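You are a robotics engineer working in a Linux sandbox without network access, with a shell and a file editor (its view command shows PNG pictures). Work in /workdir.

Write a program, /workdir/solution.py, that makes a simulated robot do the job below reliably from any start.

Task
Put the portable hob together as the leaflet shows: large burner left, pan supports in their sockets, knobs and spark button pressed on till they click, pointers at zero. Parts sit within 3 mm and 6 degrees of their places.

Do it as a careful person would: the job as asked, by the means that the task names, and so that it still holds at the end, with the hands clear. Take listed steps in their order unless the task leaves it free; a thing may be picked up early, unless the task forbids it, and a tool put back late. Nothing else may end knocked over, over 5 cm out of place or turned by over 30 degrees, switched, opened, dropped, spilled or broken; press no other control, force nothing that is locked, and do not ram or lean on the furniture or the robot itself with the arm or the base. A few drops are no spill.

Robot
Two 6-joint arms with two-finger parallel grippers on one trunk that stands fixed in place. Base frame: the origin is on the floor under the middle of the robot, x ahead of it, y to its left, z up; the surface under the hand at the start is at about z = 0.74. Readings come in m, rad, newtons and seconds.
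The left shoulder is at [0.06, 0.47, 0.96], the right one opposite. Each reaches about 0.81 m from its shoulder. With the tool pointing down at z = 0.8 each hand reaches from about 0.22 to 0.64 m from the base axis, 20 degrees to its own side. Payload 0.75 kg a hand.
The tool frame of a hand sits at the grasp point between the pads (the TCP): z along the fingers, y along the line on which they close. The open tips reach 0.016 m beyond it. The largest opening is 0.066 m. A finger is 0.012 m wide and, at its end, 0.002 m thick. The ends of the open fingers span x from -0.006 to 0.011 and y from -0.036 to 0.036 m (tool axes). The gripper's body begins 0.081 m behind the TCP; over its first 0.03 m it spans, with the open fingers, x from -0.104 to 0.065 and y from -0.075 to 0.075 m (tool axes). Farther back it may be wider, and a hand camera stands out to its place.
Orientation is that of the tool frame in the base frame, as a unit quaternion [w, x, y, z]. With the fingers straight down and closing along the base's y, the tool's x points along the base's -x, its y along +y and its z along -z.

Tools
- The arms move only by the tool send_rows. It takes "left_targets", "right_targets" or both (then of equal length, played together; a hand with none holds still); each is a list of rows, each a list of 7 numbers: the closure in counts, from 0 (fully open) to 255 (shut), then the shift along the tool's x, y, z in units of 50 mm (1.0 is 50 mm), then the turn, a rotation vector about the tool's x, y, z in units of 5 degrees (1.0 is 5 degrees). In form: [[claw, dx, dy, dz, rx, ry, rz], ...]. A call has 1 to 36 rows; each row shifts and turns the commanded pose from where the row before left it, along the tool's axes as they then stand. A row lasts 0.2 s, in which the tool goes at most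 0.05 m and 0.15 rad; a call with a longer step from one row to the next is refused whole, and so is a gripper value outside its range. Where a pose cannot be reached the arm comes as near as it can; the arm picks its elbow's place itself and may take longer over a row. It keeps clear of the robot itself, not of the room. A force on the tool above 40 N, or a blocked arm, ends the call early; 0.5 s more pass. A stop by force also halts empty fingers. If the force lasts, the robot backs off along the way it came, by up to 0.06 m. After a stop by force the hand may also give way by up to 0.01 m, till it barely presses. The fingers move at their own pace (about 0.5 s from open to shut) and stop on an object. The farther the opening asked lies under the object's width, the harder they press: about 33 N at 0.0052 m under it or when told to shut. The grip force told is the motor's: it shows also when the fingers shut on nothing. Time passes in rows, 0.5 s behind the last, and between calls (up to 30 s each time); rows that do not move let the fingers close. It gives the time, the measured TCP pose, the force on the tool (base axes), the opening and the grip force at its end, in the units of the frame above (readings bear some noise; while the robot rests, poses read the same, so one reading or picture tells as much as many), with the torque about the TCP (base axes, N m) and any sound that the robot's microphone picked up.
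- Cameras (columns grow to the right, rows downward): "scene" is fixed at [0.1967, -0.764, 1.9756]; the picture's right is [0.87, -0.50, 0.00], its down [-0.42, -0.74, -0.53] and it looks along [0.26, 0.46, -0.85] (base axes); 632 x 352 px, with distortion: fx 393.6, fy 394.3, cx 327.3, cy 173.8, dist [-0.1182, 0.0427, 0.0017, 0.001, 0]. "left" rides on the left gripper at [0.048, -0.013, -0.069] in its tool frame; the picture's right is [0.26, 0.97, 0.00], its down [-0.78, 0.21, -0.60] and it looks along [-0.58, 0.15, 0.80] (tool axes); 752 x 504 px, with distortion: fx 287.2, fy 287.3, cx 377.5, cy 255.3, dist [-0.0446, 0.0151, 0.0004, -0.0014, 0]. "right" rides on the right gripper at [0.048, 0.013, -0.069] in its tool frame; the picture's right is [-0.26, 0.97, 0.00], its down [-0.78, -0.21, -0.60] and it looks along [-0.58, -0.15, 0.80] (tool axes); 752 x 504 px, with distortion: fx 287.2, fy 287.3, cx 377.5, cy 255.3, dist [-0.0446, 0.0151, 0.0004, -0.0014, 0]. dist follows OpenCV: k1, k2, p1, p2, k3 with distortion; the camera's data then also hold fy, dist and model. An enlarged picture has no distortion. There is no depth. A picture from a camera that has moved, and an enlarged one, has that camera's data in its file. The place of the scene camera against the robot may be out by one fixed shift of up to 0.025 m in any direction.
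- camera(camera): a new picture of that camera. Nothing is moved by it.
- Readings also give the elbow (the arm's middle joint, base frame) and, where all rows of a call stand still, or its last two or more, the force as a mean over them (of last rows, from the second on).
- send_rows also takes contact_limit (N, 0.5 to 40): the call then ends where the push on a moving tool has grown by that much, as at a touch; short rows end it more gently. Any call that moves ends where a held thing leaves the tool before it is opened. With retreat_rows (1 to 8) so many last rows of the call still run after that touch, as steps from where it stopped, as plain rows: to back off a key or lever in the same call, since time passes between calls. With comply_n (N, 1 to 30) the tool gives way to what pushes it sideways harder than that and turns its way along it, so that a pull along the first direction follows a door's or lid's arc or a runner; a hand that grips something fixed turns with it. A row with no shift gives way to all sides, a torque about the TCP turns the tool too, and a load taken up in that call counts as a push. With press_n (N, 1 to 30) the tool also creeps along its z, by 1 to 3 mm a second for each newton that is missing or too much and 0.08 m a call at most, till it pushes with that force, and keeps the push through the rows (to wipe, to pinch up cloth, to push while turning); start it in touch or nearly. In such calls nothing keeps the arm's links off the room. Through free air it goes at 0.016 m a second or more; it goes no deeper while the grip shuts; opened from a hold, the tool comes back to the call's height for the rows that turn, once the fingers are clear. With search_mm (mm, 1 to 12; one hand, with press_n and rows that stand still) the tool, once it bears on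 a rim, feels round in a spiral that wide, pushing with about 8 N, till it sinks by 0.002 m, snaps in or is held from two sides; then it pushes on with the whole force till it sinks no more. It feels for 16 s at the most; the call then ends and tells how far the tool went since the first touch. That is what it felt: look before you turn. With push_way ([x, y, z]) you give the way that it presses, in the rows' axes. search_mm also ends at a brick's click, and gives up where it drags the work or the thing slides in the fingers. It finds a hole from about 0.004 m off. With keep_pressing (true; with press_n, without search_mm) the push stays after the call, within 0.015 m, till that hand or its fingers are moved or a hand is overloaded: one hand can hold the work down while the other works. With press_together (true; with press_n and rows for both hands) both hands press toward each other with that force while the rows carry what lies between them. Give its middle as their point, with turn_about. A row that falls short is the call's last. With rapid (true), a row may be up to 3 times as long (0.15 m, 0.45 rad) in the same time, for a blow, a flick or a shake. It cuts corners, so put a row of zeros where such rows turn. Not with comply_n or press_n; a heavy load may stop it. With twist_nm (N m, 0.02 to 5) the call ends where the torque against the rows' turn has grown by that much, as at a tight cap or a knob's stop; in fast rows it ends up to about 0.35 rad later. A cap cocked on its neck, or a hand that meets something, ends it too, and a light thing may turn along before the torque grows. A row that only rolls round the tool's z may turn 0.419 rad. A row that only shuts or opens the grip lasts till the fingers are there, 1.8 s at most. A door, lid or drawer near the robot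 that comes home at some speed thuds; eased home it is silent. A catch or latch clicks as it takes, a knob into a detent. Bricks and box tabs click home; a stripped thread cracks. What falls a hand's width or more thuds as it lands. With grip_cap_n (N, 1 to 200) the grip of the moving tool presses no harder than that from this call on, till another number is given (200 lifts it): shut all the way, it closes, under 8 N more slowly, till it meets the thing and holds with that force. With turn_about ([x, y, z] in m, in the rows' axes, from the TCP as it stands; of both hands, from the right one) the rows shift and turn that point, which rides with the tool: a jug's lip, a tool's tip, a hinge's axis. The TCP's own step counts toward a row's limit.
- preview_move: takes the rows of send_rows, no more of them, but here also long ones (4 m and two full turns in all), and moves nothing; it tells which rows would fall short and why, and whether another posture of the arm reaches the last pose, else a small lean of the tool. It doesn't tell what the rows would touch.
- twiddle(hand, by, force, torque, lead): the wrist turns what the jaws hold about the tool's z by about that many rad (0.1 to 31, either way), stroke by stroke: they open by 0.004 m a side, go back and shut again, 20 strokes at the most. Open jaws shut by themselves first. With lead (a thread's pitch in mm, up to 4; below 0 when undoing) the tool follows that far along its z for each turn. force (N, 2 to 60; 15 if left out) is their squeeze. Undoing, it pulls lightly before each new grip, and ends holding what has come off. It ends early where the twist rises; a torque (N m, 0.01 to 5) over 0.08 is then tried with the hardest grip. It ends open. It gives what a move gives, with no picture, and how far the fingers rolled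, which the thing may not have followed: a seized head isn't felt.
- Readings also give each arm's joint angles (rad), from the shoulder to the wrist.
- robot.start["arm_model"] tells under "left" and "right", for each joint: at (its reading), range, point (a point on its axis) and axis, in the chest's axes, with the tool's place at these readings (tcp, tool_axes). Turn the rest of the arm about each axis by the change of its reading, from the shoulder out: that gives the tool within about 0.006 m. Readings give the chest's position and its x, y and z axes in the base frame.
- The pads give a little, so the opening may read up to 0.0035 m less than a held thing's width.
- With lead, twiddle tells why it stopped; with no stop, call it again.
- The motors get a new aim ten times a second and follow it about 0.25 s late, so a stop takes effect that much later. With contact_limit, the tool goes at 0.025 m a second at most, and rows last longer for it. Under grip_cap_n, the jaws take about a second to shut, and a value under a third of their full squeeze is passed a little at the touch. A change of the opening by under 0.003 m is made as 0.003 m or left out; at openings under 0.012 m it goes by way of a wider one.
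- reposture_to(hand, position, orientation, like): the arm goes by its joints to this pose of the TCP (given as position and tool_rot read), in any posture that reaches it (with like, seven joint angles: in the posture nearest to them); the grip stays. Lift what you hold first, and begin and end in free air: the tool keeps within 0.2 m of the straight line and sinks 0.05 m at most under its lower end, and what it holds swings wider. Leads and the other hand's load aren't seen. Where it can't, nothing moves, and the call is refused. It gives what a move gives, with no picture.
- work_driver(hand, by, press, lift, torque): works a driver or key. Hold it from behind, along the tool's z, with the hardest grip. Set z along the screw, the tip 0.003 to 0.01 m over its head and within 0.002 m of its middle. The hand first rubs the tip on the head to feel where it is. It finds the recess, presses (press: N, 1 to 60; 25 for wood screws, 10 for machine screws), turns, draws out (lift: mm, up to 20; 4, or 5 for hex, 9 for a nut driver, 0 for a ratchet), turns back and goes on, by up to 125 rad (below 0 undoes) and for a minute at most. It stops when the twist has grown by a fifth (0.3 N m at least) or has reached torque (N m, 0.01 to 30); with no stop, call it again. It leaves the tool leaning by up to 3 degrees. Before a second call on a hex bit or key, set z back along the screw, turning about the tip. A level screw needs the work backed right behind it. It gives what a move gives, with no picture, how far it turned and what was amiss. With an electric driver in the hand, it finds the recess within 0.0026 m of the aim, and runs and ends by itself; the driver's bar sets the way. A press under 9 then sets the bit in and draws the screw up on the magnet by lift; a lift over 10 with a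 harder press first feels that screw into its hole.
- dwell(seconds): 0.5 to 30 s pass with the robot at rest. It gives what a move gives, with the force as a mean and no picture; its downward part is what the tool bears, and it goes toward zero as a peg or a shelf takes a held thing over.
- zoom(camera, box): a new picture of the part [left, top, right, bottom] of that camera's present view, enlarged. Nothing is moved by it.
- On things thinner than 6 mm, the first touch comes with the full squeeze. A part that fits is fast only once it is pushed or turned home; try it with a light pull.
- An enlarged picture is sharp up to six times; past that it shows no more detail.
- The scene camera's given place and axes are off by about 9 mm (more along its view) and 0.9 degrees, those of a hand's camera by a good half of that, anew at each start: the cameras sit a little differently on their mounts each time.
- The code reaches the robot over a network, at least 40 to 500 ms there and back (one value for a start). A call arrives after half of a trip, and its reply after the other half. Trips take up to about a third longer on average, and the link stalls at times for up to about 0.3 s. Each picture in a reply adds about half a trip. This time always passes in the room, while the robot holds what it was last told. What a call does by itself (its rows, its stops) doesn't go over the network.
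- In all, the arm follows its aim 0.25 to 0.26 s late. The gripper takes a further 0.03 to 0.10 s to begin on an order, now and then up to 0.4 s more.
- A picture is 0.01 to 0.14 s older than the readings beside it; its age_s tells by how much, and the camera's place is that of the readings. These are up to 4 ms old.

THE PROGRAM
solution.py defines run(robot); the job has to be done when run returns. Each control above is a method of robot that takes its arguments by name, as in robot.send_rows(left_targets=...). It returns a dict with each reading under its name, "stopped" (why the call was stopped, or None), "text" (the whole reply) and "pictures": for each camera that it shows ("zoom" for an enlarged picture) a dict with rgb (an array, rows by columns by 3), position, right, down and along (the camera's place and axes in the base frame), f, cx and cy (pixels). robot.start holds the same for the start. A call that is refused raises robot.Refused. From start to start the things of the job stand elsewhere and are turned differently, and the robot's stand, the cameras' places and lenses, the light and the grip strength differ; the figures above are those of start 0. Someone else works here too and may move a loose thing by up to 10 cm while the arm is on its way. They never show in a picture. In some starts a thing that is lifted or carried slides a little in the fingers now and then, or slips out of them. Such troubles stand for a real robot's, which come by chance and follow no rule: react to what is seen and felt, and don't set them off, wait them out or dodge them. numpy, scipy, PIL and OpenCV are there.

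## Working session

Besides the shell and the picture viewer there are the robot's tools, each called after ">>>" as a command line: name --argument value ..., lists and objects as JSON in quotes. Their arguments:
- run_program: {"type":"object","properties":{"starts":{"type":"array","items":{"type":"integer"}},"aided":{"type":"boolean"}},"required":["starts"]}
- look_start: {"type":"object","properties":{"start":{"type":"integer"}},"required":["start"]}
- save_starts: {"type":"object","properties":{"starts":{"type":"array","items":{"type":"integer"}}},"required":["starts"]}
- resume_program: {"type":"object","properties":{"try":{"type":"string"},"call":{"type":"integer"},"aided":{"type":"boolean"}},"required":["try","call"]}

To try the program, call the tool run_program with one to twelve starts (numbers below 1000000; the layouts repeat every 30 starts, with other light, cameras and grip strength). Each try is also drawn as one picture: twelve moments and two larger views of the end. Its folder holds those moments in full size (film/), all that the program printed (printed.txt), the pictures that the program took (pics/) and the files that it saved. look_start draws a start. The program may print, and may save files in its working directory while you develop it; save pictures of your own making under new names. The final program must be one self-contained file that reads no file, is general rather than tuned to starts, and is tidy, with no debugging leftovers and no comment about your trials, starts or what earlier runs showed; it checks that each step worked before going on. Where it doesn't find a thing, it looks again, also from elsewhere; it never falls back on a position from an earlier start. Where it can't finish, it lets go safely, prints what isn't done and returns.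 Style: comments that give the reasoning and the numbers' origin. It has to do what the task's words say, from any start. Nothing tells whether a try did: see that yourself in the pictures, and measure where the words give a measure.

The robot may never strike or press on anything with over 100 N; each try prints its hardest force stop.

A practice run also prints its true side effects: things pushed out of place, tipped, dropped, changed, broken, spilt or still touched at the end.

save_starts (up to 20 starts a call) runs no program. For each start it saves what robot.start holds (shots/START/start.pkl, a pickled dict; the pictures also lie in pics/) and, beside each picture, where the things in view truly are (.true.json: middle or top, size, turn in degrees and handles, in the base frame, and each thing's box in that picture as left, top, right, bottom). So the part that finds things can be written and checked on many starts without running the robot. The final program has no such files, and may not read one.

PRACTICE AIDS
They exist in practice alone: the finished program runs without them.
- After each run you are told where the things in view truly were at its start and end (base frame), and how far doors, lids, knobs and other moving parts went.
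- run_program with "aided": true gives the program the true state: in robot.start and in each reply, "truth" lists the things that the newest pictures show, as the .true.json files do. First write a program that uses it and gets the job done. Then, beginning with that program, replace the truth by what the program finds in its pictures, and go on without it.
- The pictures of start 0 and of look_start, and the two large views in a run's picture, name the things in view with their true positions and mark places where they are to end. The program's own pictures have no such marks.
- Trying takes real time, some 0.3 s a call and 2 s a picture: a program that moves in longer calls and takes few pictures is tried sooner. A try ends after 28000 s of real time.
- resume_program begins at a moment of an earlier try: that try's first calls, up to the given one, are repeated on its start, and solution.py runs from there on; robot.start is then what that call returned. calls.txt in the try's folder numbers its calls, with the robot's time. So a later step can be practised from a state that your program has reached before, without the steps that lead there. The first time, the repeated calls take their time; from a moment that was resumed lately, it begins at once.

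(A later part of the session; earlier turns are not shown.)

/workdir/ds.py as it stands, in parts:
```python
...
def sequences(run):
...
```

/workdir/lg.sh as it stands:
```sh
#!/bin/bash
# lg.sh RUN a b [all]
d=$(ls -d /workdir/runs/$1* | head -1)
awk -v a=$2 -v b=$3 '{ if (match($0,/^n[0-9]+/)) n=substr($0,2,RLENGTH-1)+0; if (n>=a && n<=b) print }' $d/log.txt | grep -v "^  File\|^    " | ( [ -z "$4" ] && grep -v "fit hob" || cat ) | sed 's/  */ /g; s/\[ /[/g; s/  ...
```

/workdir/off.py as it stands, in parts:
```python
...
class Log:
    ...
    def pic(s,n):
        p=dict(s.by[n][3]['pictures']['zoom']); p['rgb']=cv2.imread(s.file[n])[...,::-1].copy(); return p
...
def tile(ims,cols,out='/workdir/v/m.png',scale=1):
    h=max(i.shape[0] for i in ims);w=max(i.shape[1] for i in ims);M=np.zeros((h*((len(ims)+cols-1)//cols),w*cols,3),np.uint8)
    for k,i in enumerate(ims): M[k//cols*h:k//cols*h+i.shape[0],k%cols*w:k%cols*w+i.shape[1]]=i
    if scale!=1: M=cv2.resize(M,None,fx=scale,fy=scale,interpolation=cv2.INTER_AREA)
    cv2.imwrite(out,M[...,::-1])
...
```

View /workdir/runs/019_start17/film.png

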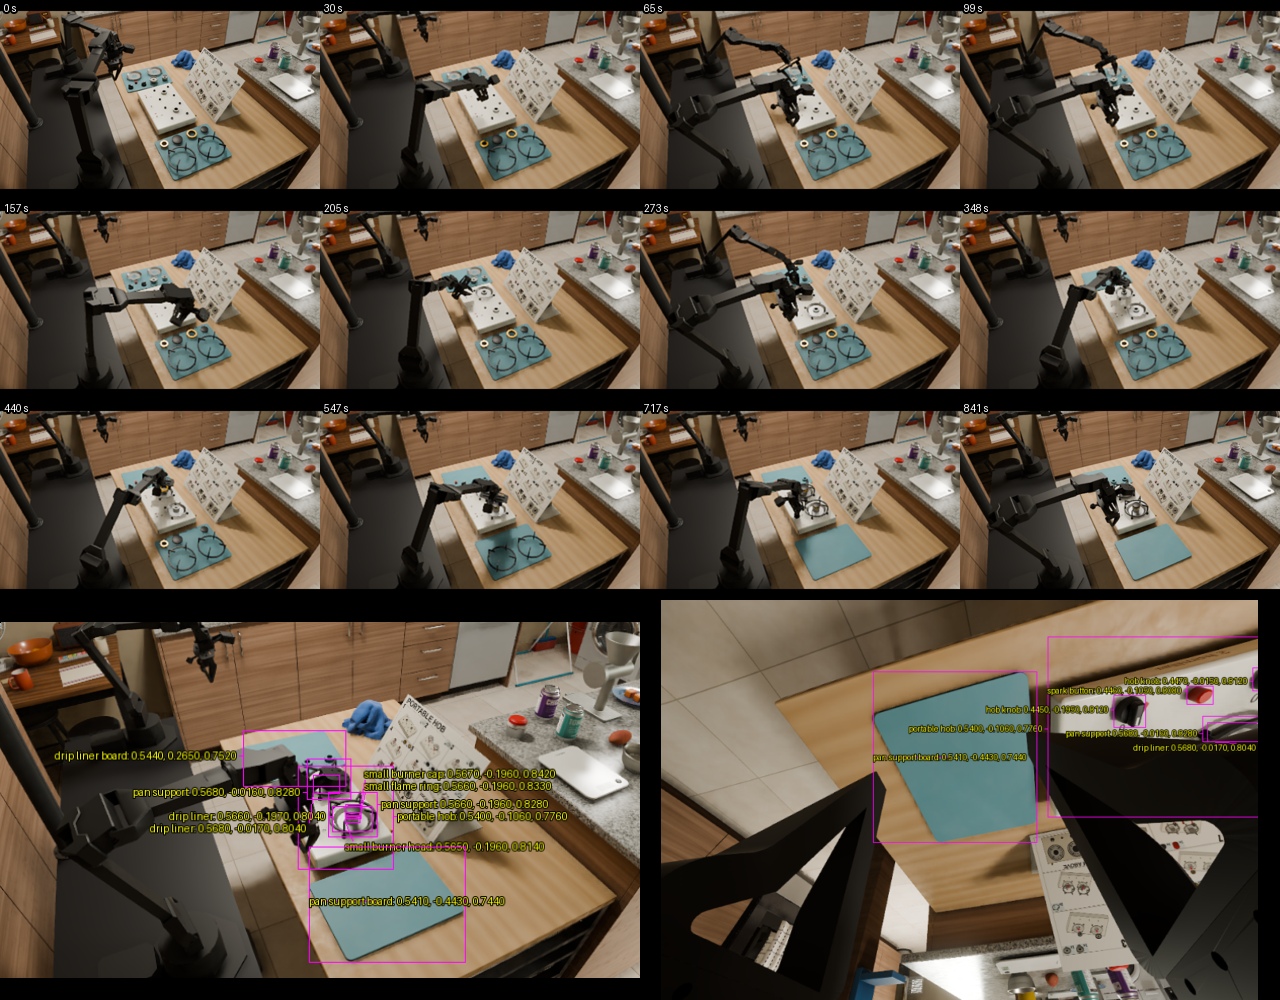

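```bash
cd /workdir && ./lg.sh 019_start14 45 125 | cut -c1-170
```

```text
n45 t170 stock [('large flame ring', [575.0, -361.0, 745.0], 0), ('small burner cap', [657.0, -358.0, 747.0], 0)]
CHECKPOINT 45
n45 t170 SEATED? right drip liner False [482. -46.7 0.]
n45 t170 ROUTE right drip liner left az 50 lean 43 bot -> az -15 lean 43 bot [0. 90. 0.]
n46 t182 mv r 1 by [-227.1 -95.1 70.2] err [-0.8 1.2 0.] dq [11 -3 3 -8 -2 6] F [4 0 1] w 66.0
n47 t186 mv l 2 by [84. -214.3 -238.] err [-3. 1.9 -2.1] dq [-2 1 8 -4 1 3] F [-3 4 2] w 9.6
n48 t186 fit Liner57 sup 0.93 n 137 d [-0.2 -0.1 0.] [-3. -1.4 -2.3]
n49 t189 mv l 1 by [10.9 9.7 -18.3] err [-0.3 0.6 -1.9] dq [2 7 -6 -7 4 7] F [1 -1 3] w 9.6
n50 t189 fit Liner57 sup 0.90 n 123 d [-0.3 -0. 0.] [-0.2 -0.4 -0.8]
n51 t192 mv l 1 by [10.1 11. -15.4] err [0.7 -1.2 0.8] dq [2 -1 -6 -8 0 12] F [1 -1 3] w 9.6
n52 t194 opening (0,) 1.3 33.1
n53 t196 mv l 1 by [0. -0. 28.] err [-0.4 0.4 -2.9] dq [1 9 -6 -5 2 7] F [4 -4 -4] w 1.3
n54 t201 mv l 3 by [88.6 -237.9 66.1] err [-1.1 2.5 -7.4] dq [1 9 2 -5 4 5] F [-5 7 0] w 1.3
n55 t201 held Liner57 sup 0.70 n 80 d [-0. -1.6 5.] [-1.8 0.1 3.5]
n55 t201 held vs seat [1.4 2.2 -4.6 3.7 -0.7 30.7]
n56 t205 mv l 1 by [-2.4 0.2 -0.1] err [0.1 -1.1 0.7] dq [-2 4 -10 -3 8 5] F [-5 6 2] w 1.3
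n57 t205 held Liner57 sup 0.66 n 76 d [0. 0. -0.] [0. 0.1 0.2]
n57 t205 held vs seat [0.2 0.2 -0. 1. -0.5 32.1]
n58 t208 mv l 1 by [-0.3 1.2 -9.] err [-0.7 -1. -0.8] dq [-2 6 -11 -8 10 10] F [-2 1 0] w 1.3
n59 t208 held Liner57 sup 0.69 n 80 d [0. 0. 0.] [0. 0.1 0.1]
n59 t208 held vs seat [-0.2 0.4 0.1 -0.2 -1. 20.9]
n60 t212 mv l 2 by [0.8 0.5 -13.3] err [1.3 -1. 2.1] dq [1 0 -6 1 0 3] F [3 -1 1] w 1.3
n61 t212 held Liner57 sup 0.80 n 63 d [-0.3 0.3 -0.8] [0.1 0.8 1.1]
n61 t212 held vs seat [0.1 -0.8 0.6 2.3 1.8 12.]
n62 t216 mv l 1 by [-2.5 1.8 -13.5] err [3.3 -0.6 4.6] dq [3 -2 -7 4 0 7] F [2 -2 4] w 1.3
n63 t216 held Liner57 sup 0.63 n 48 d [-3.1 -0.2 0.1] [0.1 -1.3 1.5]
n63 t216 held vs seat [2.9 -2.1 -0.4 2.5 3.8 3.7]
n64 t220 mv l 1 by [0. -0. 28.3] err [-0.3 -0.2 2.3] dq [0 -4 -3 -10 5 12] F [6 -9 -4] w 1.3
n65 t222 mv l 1 by [-3.6 0.3 11.2] err [-1.2 -1.1 0.5] dq [-3 2 -6 0 7 2] F [-6 8 0] w 1.3
n66 t222 held Liner57 sup 0.58 n 69 d [2.7 0. -0.3] [0. 0.1 -1.4]
n66 t222 held vs seat [-2.3 2.1 0.2 -1.6 -3.1 40.3]
n67 t226 mv l 1 by [2.8 0.3 -12.2] err [-1. 2.3 -2.6] dq [1 -1 7 -5 2 4] F [0 -1 1] w 1.3
n68 t226 held Liner57 sup 0.59 n 71 d [0.1 0. 0.] [0. -0. 0.1]
n68 t226 held vs seat [-0.2 0.3 -0.1 -1.6 -0.3 29.4]
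n69 t230 mv l 1 by [0.7 -1.2 -6.8] err [-0.2 0.5 -1.5] dq [1 3 -4 -11 4 10] F [-4 6 1] w 1.3
n70 t230 held Liner57 sup 0.69 n 80 d [0.5 -0.2 1.1] [-0.4 0.5 -0.6]
n70 t230 held vs seat [-0.3 1. -0.9 0.2 -1. 21.5]
n71 t235 mv l 2 by [0.3 -0.1 -14.4] err [1.4 -2.2 3.1] dq [1 1 -14 -15 3 19] F [1 -1 3] w 1.3
n72 t235 held Liner57 sup 0.63 n 51 d [-0.6 -0.1 -0.2] [0.5 0. -0.8]
n72 t235 held vs seat [0.2 -0.7 -0.2 1.7 0.7 12.]
n73 t239 mv l 1 by [-1.4 1. -13.4] err [2.4 -1.6 2.3] dq [1 4 -14 -2 3 10] F [-2 5 1] w 1.3
n74 t239 held Liner57 sup 0.75 n 51 d [0.4 0.1 0.1] [0.3 0. 0.3]
n74 t239 held vs seat [-0.1 0.2 -0.1 2.2 2. -0.7]
n75 t243 mv l 1 by [-2.8 1.1 -1.5] err [3.7 0.5 3.4] dq [7 -1 -9 -11 -1 27] F [11 -12 -5] w 1.3
n76 t243 held Liner57 sup 0.71 n 48 d [0.3 -0.1 0.2] [0.1 -1. 0.9]
n76 t243 held vs seat [-0. 0.4 -0.8 1.6 2.6 -0.6]
n77 t247 mv l 1 by [0. -0. 32.6] err [-1.9 -0.6 3.] dq [-3 -6 -2 -11 10 14] F [6 -9 -3] w 1.3
n78 t249 mv l 1 by [-1.4 0.3 6.8] err [-1. -0.6 2.8] dq [-3 -4 -2 -1 7 2] F [-5 7 1] w 1.3
n79 t249 held Liner57 sup 0.60 n 70 d [-0.4 -0.2 -0.6] [-0.2 0. 0.1]
n79 t249 held vs seat [0.3 -0.2 0.5 -0.3 -1.5 44.8]
n80 t253 mv l 1 by [1.7 0.7 -13.4] err [-2.7 -0. -1.4] dq [-3 -1 3 -6 5 9] F [0 1 1] w 1.3
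n81 t253 held Liner57 sup 0.54 n 64 d [-0. -0. -0.] [0.1 0.1 0.1]
n81 t253 held vs seat [-0.1 0.4 -0.2 -1.4 -1.7 29.2]
n82 t256 mv l 1 by [2. -0.6 -6.5] err [-0.1 -2.3 0.5] dq [-1 3 -6 -3 -2 8] F [0 -1 0] w 1.3
n83 t256 held Liner57 sup 0.61 n 72 d [0. -0. -0.] [0.1 0.1 -0.]
n83 t256 held vs seat [0.1 -0.3 -0.4 2.8 -0.8 25.1]
n84 t260 mv l 2 by [-0.6 2.5 -16.9] err [1.2 -0.2 3.6] dq [2 -5 -1 -2 0 6] F [1 -2 3] w 1.3
n85 t260 held Liner57 sup 0.72 n 58 d [-1.7 -0. -0.3] [0.1 -0. -0.4]
n85 t260 held vs seat [1.3 -1.4 0. 0.1 0.1 13.]
n86 t264 mv l 1 by [0.2 0. -13.2] err [2.2 0.2 3.7] dq [1 0 -13 -3 12 10] F [-4 7 2] w 1.3
n87 t264 held Liner57 sup 0.72 n 49 d [0.1 0.1 0.1] [-0.3 -0.1 0.3]
n87 t264 held vs seat [0.2 0.3 0. 1.3 2.6 1.1]
n88 t268 mv l 1 by [-2.9 0.2 -3.2] err [3.9 1.2 3.8] dq [5 -3 -3 9 -1 10] F [13 -14 -5] w 1.3
n89 t268 held Liner57 sup 0.71 n 48 d [1.5 0.1 0.7] [-0.2 -0.1 0.3]
n89 t268 held vs seat [-0.2 1.4 -1. 1.6 2.9 0.5]
n90 t272 mv l 1 by [0. -0. 31.5] err [-2.5 1.5 0.] dq [-2 -5 5 -9 10 14] F [6 -8 -3] w 1.3
n91 t274 mv l 1 by [-1.3 -1.9 9.] err [-1.6 1.3 1.2] dq [0 -9 12 -3 -1 7] F [0 0 -4] w 1.3
n92 t274 held Liner57 sup 0.73 n 82 d [0.6 -0.5 -0.4] [-1.1 0.9 -0.6]
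n92 t274 held vs seat [-0.7 0.5 -0.3 -0.6 -1.7 44.7]
n93 t278 mv l 1 by [1.4 -0.1 -14.5] err [-1.8 1.2 -3.1] dq [0 1 2 -12 4 18] F [-2 2 0] w 1.3
n94 t278 held Liner57 sup 0.66 n 75 d [-0. -0. -0.] [0.1 -0. -0.1]
n94 t278 held vs seat [-0.2 0.7 -0.3 -2.6 -0.5 25.5]
n95 t281 mv l 1 by [1.3 -2.4 -3.1] err [-0.3 -1.2 1.1] dq [-1 2 -11 -11 8 16] F [-6 6 1] w 1.3
n96 t281 held Liner57 sup 0.67 n 76 d [-0. -0. -0.] [0. -0. -0.1]
n96 t281 held vs seat [-0.1 0.1 -0.3 1.8 -1.5 25.]
n97 t285 mv l 2 by [0.4 2.1 -17.1] err [0.2 -2.4 3.9] dq [-2 -3 -6 -3 1 12] F [1 -2 2] w 1.3
n98 t285 held Liner57 sup 0.70 n 56 d [-2.4 0. -0.9] [0.4 -0.7 1.4]
n98 t285 held vs seat [1.8 -2.1 0.3 1.4 0.3 12.3]
n99 t289 mv l 1 by [-0.3 1.2 -11.6] err [3.1 0.9 2.5] dq [3 0 -4 8 1 3] F [-3 6 1] w 1.3
n100 t289 held Liner57 sup 0.71 n 49 d [0. 0.1 0.] [0.1 0. 0.]
n100 t289 held vs seat [0.5 0. -0.1 1.9 3.1 2.4]
n101 t293 mv l 1 by [0. -0. 29.6] err [-2.1 -0. 0.6] dq [-2 -5 5 -7 3 15] F [5 -7 -3] w 1.3
n102 t295 mv l 1 by [-1.4 0.4 9.7] err [-1.4 -1.1 0.6] dq [-2 -1 -1 -4 3 6] F [-1 -1 -4] w 1.3
n103 t295 held Liner57 sup 0.63 n 73 d [2.1 -0.1 -0.1] [-0.1 0. -0.8]
n103 t295 held vs seat [-1.7 1.5 -0.2 -0.8 -3.1 40.8]
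n104 t299 mv l 1 by [2.5 0.5 -12.] err [-0.8 0.8 -3.1] dq [0 6 -5 -7 8 13] F [2 -2 1] w 1.3
n105 t299 held Liner57 sup 0.60 n 70 d [-0. -0. -0.1] [0.1 0.1 -0.]
n105 t299 held vs seat [-0.1 0.5 -0.1 -0.8 -0.1 27.5]
n106 t302 mv l 1 by [0.2 -0.6 -4.9] err [-0.8 0.3 -0.7] dq [0 2 -5 -12 9 15] F [-1 -1 2] w 1.3
n107 t302 held Liner57 sup 0.59 n 69 d [0. -0. -0.] [0. 0. -0.1]
n107 t302 held vs seat [-0.1 0.4 -0.1 -1.1 -0.2 21.8]
n108 t306 mv l 2 by [0.5 -0.9 -14.1] err [0.2 0.4 3.] dq [1 -4 -5 -12 9 16] F [-2 2 3] w 1.3
n109 t306 held Liner57 sup 0.70 n 55 d [-2.6 -0.2 -0.] [-0. -0.2 0.7]
n109 t306 held vs seat [1.9 -1.5 -0. 0.1 -0.1 12.9]
n110 t310 mv l 1 by [0.4 0.1 -12.6] err [3.2 -0.3 4.5] dq [3 -2 -9 1 2 5] F [-4 7 1] w 1.3
n111 t310 held Liner57 sup 0.75 n 52 d [0.7 0.3 0.2] [-0.1 0.1 0.6]
n111 t310 held vs seat [-0.2 0.4 -0.1 2.1 3.4 0.9]
n112 t315 mv l 1 by [0. -0. 31.1] err [-1.3 0.2 2.] dq [-2 -5 1 -3 7 9] F [4 -5 -4] w 1.3
n113 t316 mv l 1 by [-2.7 0.3 7.6] err [-0.4 -0.2 1.7] dq [1 -5 2 -8 -2 7] F [1 -2 -5] w 1.3
n114 t316 held Liner57 sup 0.76 n 84 d [2.9 0.1 0.7] [0.3 -0. -5.8]
n114 t316 held vs seat [-2.2 2.5 -0.7 -2.7 -5.1 45.4]
n115 t320 mv l 1 by [4.9 -0.7 -17.4] err [-1.1 0.1 -1.9] dq [-2 3 -2 -3 5 5] F [1 -1 1] w 1.3
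n116 t320 held Liner57 sup 0.72 n 80 d [0. 0. -0.] [0.1 -0.1 -0.4]
n116 t320 held vs seat [-0. 0.2 0. -0.9 -0.7 29.]
n117 t324 mv l 1 by [0.9 -0.5 -6.1] err [-2. -0.1 -2.3] dq [-2 2 -1 -9 4 8] F [-4 5 2] w 1.3
n118 t324 held Liner57 sup 0.80 n 88 d [0.1 0. 0.] [0. -0.1 -0.5]
n118 t324 held vs seat [-0.2 0.4 -0.1 -1.1 -1.5 20.5]
n119 t328 mv l 2 by [1.6 -0.4 -12.8] err [-0.3 -1.1 0.2] dq [0 1 -5 -9 1 11] F [-1 1 1] w 1.3
n120 t328 held Liner57 sup 0.76 n 64 d [-0.1 0. 0.] [0.1 -0. -0.2]
n120 t328 held vs seat [-0.3 0.1 -0.2 0.6 -0.9 7.9]
n121 t332 mv l 1 by [0.4 0.8 -10.1] err [-0.5 -0.3 0.8] dq [0 -2 -2 -12 2 12] F [0 0 2] w 1.3
n122 t332 held Liner57 sup 0.79 n 59 d [-0.3 -0. -0.1] [0.1 0.1 -0.2]
n122 t332 held vs seat [-0.2 -0.1 -0.1 0.4 -0.9 -0.3]
n123 t335 opening (10.0,) 10.4 0.0
n124 t338 mv l 1 by [-28.3 5.9 30.5] err [0.9 -0. 2.7] dq [0 -2 -5 -2 7 6] F [5 -9 -3] w 10.4
n124 t338 SEATED? right drip liner False [179.9 -0.4 0.]
n124 t338 ROUTE right drip liner right az 5 lean 43 bot -> az -30 lean 43 bot [0. -90. 0.]
n125 t344 mv l 1 by [-164.3 422.7 192.9] err [0.3 0.4 0.5] dq [3 0 -2 -1 1 6] F [4 -1 1] w 10.4
```

```bash
cd /workdir && cat tr.py ov.py ev3.py ev4.py off.py; python tr.py 019_start14 50:123 "drip liner" | head -40
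```

```text
"""python tr.py RUN a:b name name.. : truth at pictures"""
import sys
from off import *
L=Log(sys.argv[1]); lo,hi=map(int,sys.argv[2].split(':'))
for n in sorted(L.file):
    if lo<=n<=hi:
        print(n,' | '.join('%s %s t%s y%d z%s'%(t['name'][:14],[round(1e3*v) for v in t['centre'][:2]],t['tilt'],t['yaw'],[round(1e3*v) for v in t.get('foot_top_z',[])]) for t in L.by[n][3]['truth'] if any(k in t['name'] for k in sys.argv[3:]) and 'board' not in t['name']))
"""python ov.py RUN cols scale n n ... : pictures with the fitted outlines; n may be a:b"""
import sys
from off import *
def overlay(L,n,plain=False):
    im=L.pic(n)['rgb']; im=(255*(im/255.)**.75).astype(np.uint8); y=16
    for nt in L.notes:
        if nt['n']==n and nt['kind']=='fit' and not plain and (not nt['spot'] or nt['support']>.5):
            col=(0,255,255) if 'hob' in nt['name'] else (0,255,0) if nt['support']>.65 else (255,0,255)
            im=draw(im,nt['pix'],col); y+=18; cv2.putText(im,'%s %.2f %d'%(nt['name'],nt['support'],nt['count']),(4,y),0,.55,(255,255,0),1,cv2.LINE_AA)
    cv2.putText(im,str(n),(4,16),0,.6,(255,255,0),2,cv2.LINE_AA); return im
if __name__=='__main__':
    ims=[]
    for a in sys.argv[3:]:
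        if 'start' in a: L=Log(a); continue
        if ':' in a: lo,hi=map(int,a.split(':')); ims+=[overlay(L,n) for n in sorted(L.file) if lo<=n<=hi]
        else: ims.append(overlay(L,int(a.rstrip('p')),a.endswith('p')))
    tile(ims,int(sys.argv[1]),scale=float(sys.argv[2]))
"""after-release estimators vs truth; pick supports"""
from ds import *
import sys,pickle
from multiprocessing import Pool
cv2.setNumThreads(1)
HB=pickle.load(open('/tmp/hob%s.pkl'%sys.argv[1],'rb'))
SEQ=[s for s in sequences(sys.argv[1]) if not(s['tag'].endswith('016_start1') and s['steps'][0]['n']>400)]
def run(i):
    s=SEQ[i]; k=KINDS[s['kind']]; out=[]
    for st in [st for st in s['steps'] if st['phase']=='after' and 'true' in st and norm(st['true']-s['goal'])<10 and abs(s['goal'][1]) in(0,90)]:
        v=getview(s['L'],st['n']); H,hs,hc=HB[s['tag'],st['n']][:3]; r=dict(tag=s['tag'],n=st['n'],kind=s['kind'],true=st['true']-s['goal'],hc=hc)
        v=v.behind([(T,KINDS[kk].hides) for T,kk in st['others']]+[(H,hob_hides)]*(k.radius>57 and k.radius<60)).reduced(k.sharpest/v.scale(st['start'][:3,3]))
        seat=H@shift(s['goal']); y=yaw_of(inv(seat)@st['start']); 
        if k.symmetry: seat=seat@turn(2,y-wrap(y,2*np.pi/k.symmetry))
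        f=Fit(v,k.outline,seat,[.003,.003,.03 if k.symmetry else 1e-4,1.2,1.2,.3]); r['A']=(apply(inv(H),f.pose[:3,3])-st['true'],f.support,f.count,yaw_of(inv(seat)@f.pose)/DEG)
        f=Fit(v,k.outline,st['start'],[.03,.03,.05 if k.symmetry else 1e-4,2.5,2.5,2.5]); r['B']=(apply(inv(H),f.pose[:3,3])-st['true'],f.support,f.count,0)
        out.append(r)
    return out
if __name__=='__main__':
    R=Pool(2).map(run,range(len(SEQ)))
    for kind in sorted({s['kind'] for s in SEQ}):
        rs=[r for q in R for r in q if r['kind']==kind]
        for n in 'AB':
            e=np.array([r[n][0] for r in rs]); print('%-9s %-4s lat'%(kind,n),np.percentile(norm(e[:,:2]),[50,90,100]).round(1),'z',np.percentile(e[:,2],[0,50,100]).round(1),'sup',np.percentile([r[n][1] for r in rs],[0,10,50]),'n',min(r[n][2] for r in rs),'yaw %.1f'%max(abs(r[n][3]) for r in rs),'lead %.2f'%max(r['B'][1]-r['A'][1] for r in rs) if n=='B' else 'hobn %d'%min(r['hc'] for r in rs))
        print('     pick sup',np.sort([st['support'] for s in SEQ if s['kind']==kind for st in s['steps'] if st['phase']=='pick'])[:8])
    for q in R:
        for r in q:
            if r['kind']=='Support71': print(r['tag'],r['n'],r['true'][:2],r['true'][:2]+r['A'][0][:2],r['hc'])
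"""spot() on all search views vs truth"""
from ds import *
import sys,pickle,re
from multiprocessing import Pool
cv2.setNumThreads(1)
def views(runs):
    for r in runs:
        for d in sorted(glob.glob('/workdir/runs/'+r+'*')):
            for l in open(d+'/log.txt'):
                if ' stock ' in l: yield d,int(l.split()[0][1:])
LOGS={}
def run(a):
    d,n=a
    if d not in LOGS: L=Log(d); LOGS.clear(); LOGS[d]=L,true_hobs(L)
    L,TH=LOGS[d]; v=getview(L,n); hob=v.note['hob']; th=TH[min(TH,key=lambda m:abs(m-n))]; F=hob@inv(th)
    things=[(BYNAME[t['name']],F@shift(tpos(t,BYNAME[t['name']]))@turn(2,(t['yaw']+90)*DEG),t) for t in L.by[n][3]['truth'] if t['name'] in BYNAME]
    out=[]; got=set()
    for name,k in KINDS.items():
        vb=v.behind([(hob,hob_hides)]+[(T,KINDS[kk].hides) for kk,T,t in things if kk!=name and name[:3]=='Cap' and kk[:3]!='Cap' and norm(T[:2,3]-hob[:2,3])>0])
        for level in (BOARD-2,HOB_TOP):
            for f in spot(vb,k,level):
                place=apply(inv(hob),f.pose[:3,3])
                if over_hob(place)!=(level==HOB_TOP) or place[0]>LEAFLET_X+40: continue
                m=[i for i,(kk,T,t) in enumerate(things) if kk==name and norm(T[:2,3]-f.pose[:2,3])<25]; got|=set(m)
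                whole=len(k.outline(apply(inv(f.pose),v.eye)))
                out.append(dict(d=d,n=n,kind=name,ok=bool(m),support=f.support,share=f.count/whole,dz=f.pose[2,3]-level,scale=v.scale(f.pose[:3,3]),pose=f.pose,place=place,steep=unit(v.eye-f.pose[:3,3])[2],err=(f.pose-things[m[0]][1])[:3,3] if m else None))
    for i,(kk,T,t) in enumerate(things):
        k=KINDS[kk]; X=apply(T,ring_points(k.radius+4,k.height,16))
        if i not in got and T[2,3]<HOB_TOP+5 and not over_hob(apply(inv(hob),T[:3,3])) and v.behind([(hob,hob_hides)]).sees(X).mean()>.9: out.append(dict(d=d,n=n,kind=kk,ok=None,pose=T,scale=v.scale(T[:3,3]),steep=unit(v.eye-T[:3,3])[2]))
    return out
if __name__=='__main__':
    V=list(views(sys.argv[1:])); print(len(V)); R=[r for q in Pool(2).map(run,V,chunksize=4) for r in q]; pickle.dump(R,open('/tmp/ev4.pkl','wb'))
    for kind in KINDS:
        tp=[r for r in R if r['kind']==kind and r['ok']]; P=lambda key:np.percentile([r[key] for r in tp],[0,5,25,50,100])
        print(kind,'TP',len(tp),'missed',sum(r['kind']==kind and r['ok'] is None for r in R),'sup',P('support'),'share',P('share'),'dz',P('dz').round(),'steep',P('steep'))
        for r in R:
            if r['kind']==kind and r['ok'] is False: print('    FP',r['d'][-11:],r['n'],'sup %.2f share %.2f dz %.1f scale %.2f steep %.2f'%tuple(r[k] for k in('support','share','dz','scale','steep')),r['place'].round())
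from lib import *
import pickle,json,os,glob
np.set_printoptions(precision=2,suppress=True,linewidth=220)
class Log:
    def __init__(s,d):
        s.d=d if os.path.isdir(d) else glob.glob(f'/workdir/runs/{d}*')[0]; x=pickle.load(open(s.d+'/log.pkl','rb')); s.start=x['start']; s.log=x['log']; s.notes=x['notes']; s.by={l[0]:l for l in s.log}
        s.files=sorted(glob.glob(s.d+'/pics/*_zoom.png')); zs=[l[0] for l in s.log if l[1]=='zoom']; s.file=dict(zip(zs,s.files[-len(zs):] if zs else []))
    def pic(s,n):
        p=dict(s.by[n][3]['pictures']['zoom']); p['rgb']=cv2.imread(s.file[n])[...,::-1].copy(); return p
def draw(rgb,pts,col=(0,255,0),scale=1,gamma=1):
    im=np.clip(rgb,0,255); im=(255*(im/255.)**gamma).astype(np.uint8); im=cv2.resize(im,None,fx=scale,fy=scale,interpolation=cv2.INTER_CUBIC)
    for u in np.asarray(pts).reshape(-1,2):
        if np.all(np.abs(u)<5000): cv2.circle(im,tuple(np.round(((u+0.5)*scale-0.5)*16).astype(int)),14,col,-1,cv2.LINE_AA,4)
    return im
def tile(ims,cols,out='/workdir/v/m.png',scale=1):
    h=max(i.shape[0] for i in ims);w=max(i.shape[1] for i in ims);M=np.zeros((h*((len(ims)+cols-1)//cols),w*cols,3),np.uint8)
    for k,i in enumerate(ims): M[k//cols*h:k//cols*h+i.shape[0],k%cols*w:k%cols*w+i.shape[1]]=i
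    if scale!=1: M=cv2.resize(M,None,fx=scale,fy=scale,interpolation=cv2.INTER_AREA)
    cv2.imwrite(out,M[...,::-1])
def fitshape(views,shape,x0,free,reach=(3,2,1.5),show=True):
    """views: (view,pose); shape(x,eye)->outline; returns x"""
    x=np.array(x0,float); free=np.array(free)
    for rc in reach:
        data=[]
        for v,T in views:
            eye=apply(inv(T),v.eye); o=moved(T,shape(x,eye)); m=v.sees(o[:,:3])
            if m.sum()<6: continue
            pix,n,clear=v.edges(o[m],rc); m[m]=clear; data.append((v,T,eye,m,pix[clear],n[clear]))
        def res(y):
            z=x.copy(); z[free]=y
            return np.concatenate([np.sum((v.project(apply(T,shape(z,eye)[m,:3]))-pix)*n,1) for v,T,eye,m,pix,n in data])
        s=least_squares(res,x[free],loss='cauchy',f_scale=.4,diff_step=1e-4,x_scale=1); x[free]=s.x
    if show: print(x,'n',len(s.fun),'inl %.2f'%np.mean(np.abs(s.fun)<.8),'med %.2f'%np.median(np.abs(s.fun)))
    return x
def getview(L,n):
    nt=[x for x in L.notes if x['n']==n and x['kind']=='look'][0]
    v=View(L.pic(n),nt['camera'],[(nt['grip'],partial(hidden_by,s)) for s in finger_solids(nt['opening'])]); v.note=nt; v.n=n; return v
KINDS={type(p.kind).__name__+str(int(p.kind.radius)):p.kind for p in kit()}
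def fitsof(runs,name,spot=False,minsup=0):
    for r in runs:
        for d in sorted(glob.glob('/workdir/runs/'+r+'*')):
            L=Log(d); last={}
            for nt in L.notes:
                if nt['kind']=='fit' and nt['name']==name and nt['spot']==spot and nt['support']>=minsup: last[nt['n'],tuple(np.round(nt['pose'][:2,3]/30)) if spot else 0]=nt
            for (n,_),nt in last.items():
                v=getview(L,n); v.tag=os.path.basename(d)[4:]+':%d'%n; yield v,nt
def show(v,fit,text='',crop=True):
    o=fit.outline(); u=v.project(o[:,:3]); rgb=v.rgb
    k=1
    if crop and len(u):
        c=(u.max(0)+u.min(0))/2; h=max(np.ptp(u,axis=0).max()*.62,20); k=190/h
        rgb=cv2.warpAffine(rgb,np.array([[k,0,190-k*c[0]],[0,k,190-k*c[1]]]),(380,380),flags=cv2.INTER_CUBIC); u=(u-c)*k+190
    im=draw(rgb,u,gamma=.7); cv2.putText(im,'%s %.2f %d %s'%(getattr(v,'tag',''),fit.support,fit.count,text),(4,16),0,.5,(255,255,0),1,cv2.LINE_AA); return im
def bundle(items,shape,x0,level,yaw=False,sharp=3,rounds=3,names=None,zs=1.):
    """items: (view,start); shape(x,eye)->outline with fixed length or (outline,mask)"""
    from scipy.sparse import lil_matrix
    x=np.array(x0,float); items=[(v.reduced(sharp/v.scale(T[:3,3])),shift(T[0,3],T[1,3],level)@turn(2,yaw_of(T))) for v,T in items]
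    sig=np.array([.006,.006,.1 if yaw else 1e-3,5,5,zs])
    def sh(x,e):
        o=shape(x,e); return o if isinstance(o,tuple) else (o,np.ones(len(o),bool))
    for r in range(rounds):
        fits=[Fit(v,lambda e:(lambda o,m:o[m])(*sh(x,e)),T,sig*[1,1,.5,.6,.6,1]) for v,T in items]; data=[]
        for (v,T),f in zip(items,fits):
            if f.support<(.3 if r==0 else .5): continue
            e=apply(inv(f.pose),v.eye); o,m=sh(x,e); o=moved(f.pose,o); m=m&v.sees(o[:,:3]); pix,n,c=v.edges(o[m],4 if r==0 else 2.5); m[m]=c; data.append((v,T,vector_of(inv(T)@f.pose),e,m,pix[c],n[c]))
        def res(y):
            out=[]
            for i,(v,T,_,e,m,pix,n) in enumerate(data):
                p=y[len(x)+6*i:][:6]; out+=[np.sum((v.project(apply(T@pose_of(p),sh(y[:len(x)],e)[0][m,:3]))-pix)*n,1),p/sig*.6]
            return np.concatenate(out)
        S=lil_matrix((sum(d[4].sum()+6 for d in data),len(x)+6*len(data))); S[:,:len(x)]=1; k=0
        for i,d in enumerate(data): n=d[4].sum()+6; S[k:k+n,len(x)+6*i:len(x)+6*i+6]=1; k+=n
        s=least_squares(res,np.r_[x,np.concatenate([d[2] for d in data])],jac_sparsity=S,loss='soft_l1',f_scale=.5,x_scale='jac',max_nfev=25); x=s.x[:len(x)]
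    print(' '.join('%s=%.2f'%a for a in zip(names.split(),x)),'| views',len(data),'med %.2f'%np.median(np.abs(s.fun)),'sup',np.round(np.percentile([f.support for f in fits],[0,25,50]),2),'z sd %.2f'%np.std(s.x[len(x)+5::6]))
    return x,[(v,f) for (v,T),f in zip(items,fits)]
def items(name,runs=['014']): return [(v,nt['pose'] if nt['support']>.6 else nt['start']) for v,nt in fitsof(runs,name)]
50 drip liner [465, 276] t0 y-84 z[748, 762] | drip liner [624, 293] t0 y-84 z[748, 762]
55 drip liner [571, -17] t3 y-154 z[826, 848] | drip liner [624, 293] t0 y-84 z[748, 762]
57 drip liner [569, -14] t1 y-150 z[830, 848] | drip liner [624, 293] t0 y-84 z[748, 762]
59 drip liner [568, -14] t2 y-150 z[818, 837] | drip liner [624, 293] t0 y-84 z[748, 762]
61 drip liner [570, -15] t1 y-150 z[811, 826] | drip liner [624, 293] t0 y-84 z[748, 762]
63 drip liner [572, -14] t2 y-151 z[802, 820] | drip liner [624, 293] t0 y-84 z[748, 762]
66 drip liner [566, -15] t5 y-151 z[834, 861] | drip liner [624, 293] t0 y-84 z[748, 762]
68 drip liner [568, -13] t2 y-151 z[827, 846] | drip liner [624, 293] t0 y-84 z[748, 762]
70 drip liner [568, -14] t2 y-151 z[816, 836] | drip liner [624, 293] t0 y-84 z[748, 762]
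72 drip liner [571, -15] t0 y-150 z[811, 826] | drip liner [624, 293] t0 y-84 z[748, 762]
74 drip liner [572, -15] t1 y-150 z[797, 814] | drip liner [624, 293] t0 y-84 z[748, 762]
76 drip liner [572, -14] t2 y-151 z[797, 816] | drip liner [624, 293] t0 y-84 z[748, 762]
79 drip liner [568, -14] t1 y-150 z[843, 861] | drip liner [624, 293] t0 y-84 z[748, 762]
81 drip liner [567, -14] t2 y-150 z[826, 846] | drip liner [624, 293] t0 y-84 z[748, 762]
83 drip liner [569, -17] t2 y-151 z[823, 841] | drip liner [624, 293] t0 y-84 z[748, 762]
85 drip liner [569, -15] t1 y-150 z[811, 828] | drip liner [624, 293] t0 y-84 z[748, 762]
87 drip liner [572, -14] t2 y-150 z[799, 818] | drip liner [624, 293] t0 y-84 z[748, 762]
89 drip liner [572, -14] t3 y-151 z[797, 819] | drip liner [624, 293] t0 y-84 z[748, 762]
92 drip liner [567, -13] t2 y-151 z[842, 861] | drip liner [624, 293] t0 y-84 z[748, 762]
94 drip liner [567, -11] t2 y-151 z[823, 842] | drip liner [624, 293] t0 y-84 z[748, 762]
96 drip liner [568, -15] t1 y-151 z[823, 841] | drip liner [624, 293] t0 y-84 z[748, 762]
98 drip liner [569, -15] t1 y-151 z[811, 827] | drip liner [624, 293] t0 y-84 z[748, 762]
100 drip liner [571, -14] t2 y-151 z[801, 819] | drip liner [624, 293] t0 y-84 z[748, 762]
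103 drip liner [566, -15] t4 y-151 z[835, 860] | drip liner [624, 293] t0 y-84 z[748, 762]
105 drip liner [568, -14] t2 y-151 z[825, 844] | drip liner [624, 293] t0 y-84 z[748, 762]
107 drip liner [568, -13] t2 y-151 z[819, 839] | drip liner [624, 293] t0 y-84 z[748, 762]
109 drip liner [568, -14] t1 y-151 z[811, 828] | drip liner [624, 293] t0 y-84 z[748, 762]
111 drip liner [572, -14] t3 y-151 z[798, 819] | drip liner [624, 293] t0 y-84 z[748, 762]
114 drip liner [567, -15] t4 y-151 z[838, 862] | drip liner [624, 293] t0 y-84 z[748, 762]
116 drip liner [571, -14] t1 y-151 z[826, 842] | drip liner [624, 293] t0 y-84 z[748, 762]
118 drip liner [570, -14] t1 y-151 z[817, 833] | drip liner [624, 293] t0 y-84 z[748, 762]
120 drip liner [572, -16] t1 y-151 z[804, 820] | drip liner [624, 293] t0 y-84 z[748, 762]
122 drip liner [572, -16] t0 y-151 z[797, 811] | drip liner [624, 293] t0 y-84 z[748, 762]
```

```bash
cd /workdir && python ov.py 2 0.9 019_start14 55 55p 114 111
```

```text
(no output)
```

View /workdir/v/m.png

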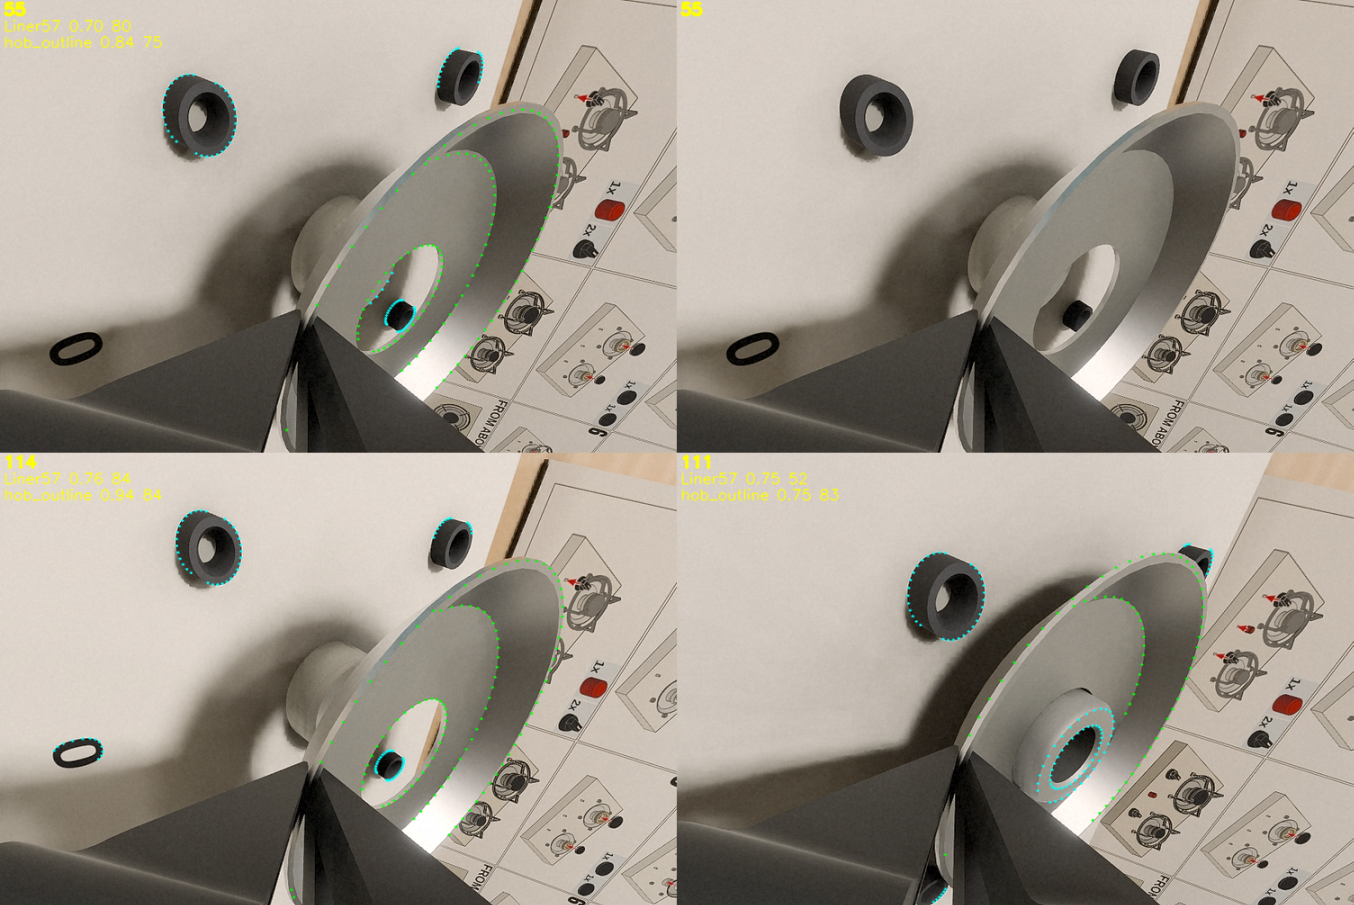

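```bash
cd /workdir && cat ds.py ev1.py ev2.py; ls /tmp/*.pkl
```

```text
"""dataset of placements from aided runs: sequences of held looks, with truth in the hob frame"""
import re
from off import *
NAMES={'Liner57':'drip liner','Head22':'small burner head','Head29':'large burner head','Ring29':'large flame ring','Ring22':'small flame ring','Cap29':'large burner cap','Cap22':'small burner cap','Support71':'pan support','Knob18':'hob knob','Button9':'spark button'}
BYNAME={v:k for k,v in NAMES.items()}
def tpos(t,k): 
    z=t['centre'][2]*1e3-KINDS[k].height/2-(0.5 if k=='Support71' else 0)
    if 'foot_top_z' in t: z=(z+np.mean(t['foot_top_z'])*1e3-KINDS[k].height/2)/2
    return np.r_[np.array(t['centre'][:2])*1e3,z]
def true_hobs(L):
    """n -> hob pose; refined by the seated parts"""
    raw={}; P={}
    for n,name,kw,r in L.log:
        tr=r.get('truth') or []; h=[t for t in tr if t['name']=='portable hob']
        if name!='zoom' or not h: continue
        key=(*h[0]['centre'][:2],h[0]['yaw']); raw[n]=key
        H=shift(key[0]*1e3,key[1]*1e3,HOB_TOP)@turn(2,(key[2]+90)*DEG)@shift(26,0,0)
        for t in tr:
            k=BYNAME.get(t['name'])
            if k and k[:4] in('Head','Ring','Knob','Butt','Line') and t['tilt']==0:
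                p=apply(inv(H),tpos(t,k)); s=np.array([-120*(p[0]<-60),90*round(p[1]/90),28*(k[:4]=='Ring')])
                if norm(p-s)<3.5 and abs(p[1])<100: P.setdefault(key,{})[k,s[1]]=(s,tpos(t,k))
    out={}
    for key in set(raw.values()):
        H=shift(key[0]*1e3,key[1]*1e3,HOB_TOP)@turn(2,(key[2]+90)*DEG)@shift(26,0,0); ps=list(P.get(key,{}).values())
        f=lambda x:np.concatenate([x/[.7,.7,.7*DEG]]+[(apply(H@shift(x[0],x[1],0)@turn(2,x[2]),s.astype(float))-p)[:2]/.7 for s,p in ps])
        x=least_squares(f,np.zeros(3)).x; out[key]=H@shift(x[0],x[1],0)@turn(2,x[2])
    return {n:out[k] for n,k in raw.items()}
def sequences(run):
    for d in sorted(glob.glob('/workdir/runs/'+run+'*')):
        L=Log(d); TH=true_hobs(L); goals=[]
        for l in open(d+'/log.txt'):
            if ' ROUTE ' in l: goals.append((int(l.split()[0][1:]),np.array([float(x) for x in l.split('[')[1].strip(']\n').split()])))
        looks={x['n']:x for x in L.notes if x['kind']=='look'}; seqs={}
        for x in L.notes:
            if x['kind']=='fit' and not x['spot'] and x['name'] in NAMES and goals and x['n']>goals[0][0]:
                g=[g for g in goals if g[0]<x['n']][-1]; s=seqs.setdefault(g[0],dict(L=L,tag=os.path.basename(d),kind=x['name'],goal=g[1],steps=[]))
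                if x['name']!=s['kind']: continue
                n=x['n']; lk=looks[n]; st=dict(n=n,held=bool(x.get('held')),start=x['start'],pose=x['pose'],grip=lk['grip'],hob=lk['hob'],support=x['support'],q=lk['q'],side=lk['side'])
                st['phase']='held' if st['held'] else 'after' if any(t['held'] for t in s['steps']) else 'pick'
                if n in TH:
                    F=lk['hob']@inv(TH[n]); things=[(BYNAME[t['name']],t) for t in L.by[n][3]['truth'] if t['name'] in BYNAME]
                    poses=[(k,F@shift(tpos(t,k))@turn(2,(t['yaw']+90)*DEG),t) for k,t in things]
                    mine=[p for p in poses if p[0]==s['kind'] and norm((p[1]-x['pose'])[:3,3])<25]
                    if mine:
                        st['true']=apply(inv(lk['hob']),mine[0][1][:3,3]); st['tilt']=mine[0][2]['tilt']; st['yaw']=yaw_of(inv(lk['hob'])@mine[0][1])
                        st['others']=[(p[1],p[0]) for p in poses if p is not mine[0]]
                s['steps'].append(st)
        yield from seqs.values()
"""cache local hob estimates"""
from ds import *
import sys,pickle
from multiprocessing import Pool
cv2.setNumThreads(1)
SEQ=[s for s in sequences(sys.argv[1]) if not(s['tag'].endswith('016_start1') and s['steps'][0]['n']>400)]
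def blinds(st): return [(T,KINDS[k].hides) for T,k in st['others']]
def run(i):
    s=SEQ[i]; k=KINDS[s['kind']]; out={}; loc=None
    for st in s['steps']:
        if st['phase']=='pick' or 'true' not in st: continue
        v=getview(s['L'],st['n']); vb=v.behind(blinds(st)+[(st['pose'],k.hides)]); goal=shift(s['goal'])
        H=st['hob'] if loc is None else loc
        f=Fit(vb,hob_outline,H,[.006,.006,.006,3,3,1.5] if loc is None else [.003,.003,.003,.8,.8,.8],about=H@goal)
        if f.support>.6 and f.count>15: loc=f.pose
        out[s['tag'],st['n']]=(st['hob'] if loc is None else loc,f.support,f.count,s['kind'],(inv(st['hob'])@f.pose@goal)[:3,3]-s['goal'])
    return out
if __name__=='__main__':
    R=Pool(2).map(run,range(len(SEQ))); pickle.dump({k:v for r in R for k,v in r.items()},open('/tmp/hob%s.pkl'%sys.argv[1],'wb'))
    for kind in('Liner','Head','Ring','Cap','Supp','Knob','Butt'):
        S=[list(q.values()) for q in R if q and list(q.values())[0][3].startswith(kind)]
        dev=np.vstack([np.array([r[4] for r in q])-np.median([r[4] for r in q],0) for q in S]); sup=[r[1] for q in S for r in q]; cnt=[r[2] for q in S for r in q]; al=np.array([r[4] for q in S for r in q])
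        print('  %-6s lat'%kind,np.percentile(norm(dev[:,:2]),[50,90,99,100]),'z',np.percentile(abs(dev[:,2]),[50,90,100]),'sup',np.percentile(sup,[0,5,50]),'n',np.percentile(cnt,[0,5,50]),'abs',np.percentile(norm(al[:,:2]),[50,90,100]),np.percentile(al[:,2],[0,50,100]))
"""held estimators vs truth"""
from ds import *
import sys,pickle
from multiprocessing import Pool
cv2.setNumThreads(1)
HB=pickle.load(open('/tmp/hob%s.pkl'%sys.argv[1],'rb'))
SEQ=[s for s in sequences(sys.argv[1]) if not(s['tag'].endswith('016_start1') and s['steps'][0]['n']>400) and s['kind'].startswith(tuple(sys.argv[2].split(',')))]
def squared(held,k):
    p=held[:3,3].copy()
    if k.radius<50: held=shift(0,-p[1]-(held[:3,2]*k.grip_height)[1],0)@held
    return held
def run(i):
    s=SEQ[i]; k=KINDS[s['kind']]; out=[]; held={}
    for j,st in enumerate([st for st in s['steps'] if st['phase']=='held' and 'true' in st]):
        v=getview(s['L'],st['n']); G=st['grip']; H=HB[s['tag'],st['n']][0]; r=dict(tag=s['tag'],n=st['n'],kind=s['kind'],j=j,tilt=st['tilt'],true=st['true']-s['goal'])
        if not held: h0=inv(G)@st['start']; held=dict(pick=h0,sq=squared(h0,k),A=squared(h0,k),S=squared(h0,k))
        v=v.reduced(k.sharpest/v.scale(st['start'][:3,3])); sup={}
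        f=Fit(v,k.outline,G@held['A'],[.004,.002,.004,1.5,1,1.5],about=G); held['A']=inv(G)@f.pose; sup['A']=f.support
        f=Fit(v,k.outline,G@held['S'],[.02,.01,.03,1,.7,1] if j==0 else [.002,.002,.002,.3,.3,.3],about=G,search=j==0); held['S']=inv(G)@f.pose; sup['S']=f.support
        f=Fit(v,k.outline,f.pose,[.05,.1,.04,1.5,1,1.5],about=G); sup['B']=f.support
        P={n:G@h for n,h in held.items()}; P['B']=f.pose; P['run']=st['pose']
        for n,T in P.items(): r[n]=(apply(inv(H),T[:3,3])-st['true'],tilt_of(inv(H)@T)/DEG,sup.get(n,st['support']))
        out.append(r)
    return out
if __name__=='__main__':
    R=Pool(2).map(run,range(len(SEQ))); pickle.dump(R,open('/tmp/ev2.pkl','wb'))
    for kind in sorted({s['kind'] for s in SEQ}):
        rs=[r for q in R for r in q if r['kind']==kind and r['j']<4]
        for n in('pick','sq','A','S','B','run'):
            e=np.array([r[n][0] for r in rs]); print('%-9s %-4s lat'%(kind,n),np.percentile(norm(e[:,:2]),[50,90,100]).round(1),'z',np.percentile(e[:,2],[0,10,50,90,100]).round(1),'tilt err',np.percentile([abs(r[n][1]-r['tilt']) for r in rs],[50,90,100]).round(1),'sup',np.percentile([r[n][2] for r in rs],[0,10,50]))
/tmp/ev.pkl
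/tmp/ev2.pkl
/tmp/ev4.pkl
/tmp/hob016.pkl
```

```bash
cd /workdir && (time python ev1.py 017) 2>&1 | tail -12; (time python ev1.py 019) 2>&1 | tail -12
```

```text
  Liner  lat [0.43 0.95 3.39 4.89] z [0.24 0.83 2.96] sup [0.67 0.69 0.82] n [21.   35.25 76.  ] abs [1.12 3.4  4.92] [-1.8  -0.11  2.52]
  Head   lat [0.33 0.74 1.64 4.04] z [0.25 0.64 1.16] sup [0.92 0.94 0.99] n [42.  48.8 70. ] abs [0.88 1.65 3.67] [-1.67 -0.07  1.43]
  Ring   lat [0.34 0.69 1.04 1.18] z [0.28 0.79 1.43] sup [0.84 0.86 0.96] n [51.   56.35 76.5 ] abs [0.81 2.18 2.83] [-1.29  0.22  1.68]
  Cap    lat [0.37 0.65 2.66 3.96] z [0.24 0.81 1.41] sup [0.87 0.88 0.96] n [56.  66.2 92. ] abs [0.65 1.61 3.5 ] [-0.75  0.28  1.82]
  Supp   lat [0.38 0.83 2.16 2.44] z [0.3  0.94 1.29] sup [0.39 0.59 0.77] n [23.  26.1 43. ] abs [0.82 1.5  2.24] [-1.51  0.12  2.01]
  Knob   lat [0.44 0.93 2.55 2.85] z [0.29 0.76 1.11] sup [0.58 0.64 0.77] n [20.  25.7 40. ] abs [0.83 3.58 5.02] [-0.77  0.33  1.83]
  Butt   lat [0.33 0.87 1.36 1.45] z [0.25 1.09 2.65] sup [0.17 0.7  0.75] n [11.  44.5 60.5] abs [0.97 2.65 3.04] [-2.27 -0.79  2.33]

real	0m51.462s
user	1m35.051s
sys	0m3.657s
  Liner  lat [0.39 0.82 1.47 2.33] z [0.3  0.87 2.17] sup [0.   0.56 0.83] n [ 0. 16. 77.] abs [1.5  2.35 2.87] [-3.   -0.12  1.52]
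  Head   lat [0.32 0.75 1.22 1.29] z [0.2  0.77 1.22] sup [0.87 0.92 0.98] n [39.   45.05 69.5 ] abs [0.8  1.65 2.67] [-1.68  0.08  1.79]
  Ring   lat [0.31 0.62 0.89 0.97] z [0.15 0.63 1.04] sup [0.67 0.73 0.98] n [30.  49.1 68. ] abs [0.73 1.09 1.52] [-1.35 -0.07  1.12]
  Cap    lat [0.33 0.75 1.04 1.12] z [0.17 0.72 1.58] sup [0.6  0.83 0.97] n [50.   53.05 79.5 ] abs [0.67 1.19 1.63] [-1.68  0.01  2.  ]
  Supp   lat [0.46 0.81 3.04 3.24] z [0.28 0.8  2.47] sup [0.33 0.41 0.62] n [17.   22.55 41.  ] abs [0.66 1.2  3.37] [-1.62  0.06  3.  ]
  Knob   lat [0.34 0.84 1.81 2.26] z [0.27 0.88 1.68] sup [0.61 0.67 0.79] n [25. 27. 48.] abs [0.83 1.7  2.44] [-1.52  0.32  2.18]
  Butt   lat [0.36 0.67 0.83 0.88] z [0.34 0.89 1.39] sup [0.84 0.84 0.95] n [30.   38.45 58.  ] abs [1.08 1.54 1.69] [-1.52  0.35  2.85]

real	1m3.026s
user	1m53.201s
sys	0m5.111s
```

```bash
cd /workdir && cat > t.py <<'E'
from ds import *
ims=[]
for s in sequences('019'):
    if s['kind']!='Liner57': continue
    st=[x for x in s['steps'] if x['phase']=='held'][2]
    im=s['L'].pic(st['n'])['rgb']; im=(255*(im/255.)**.75).astype(np.uint8); cv2.putText(im,s['tag']+':%d'%st['n'],(4,16),0,.6,(255,255,0),2); ims.append(im)
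print(len(ims)); tile(ims[:9],3,scale=.7)
E
python t.py
```

```text
18
```

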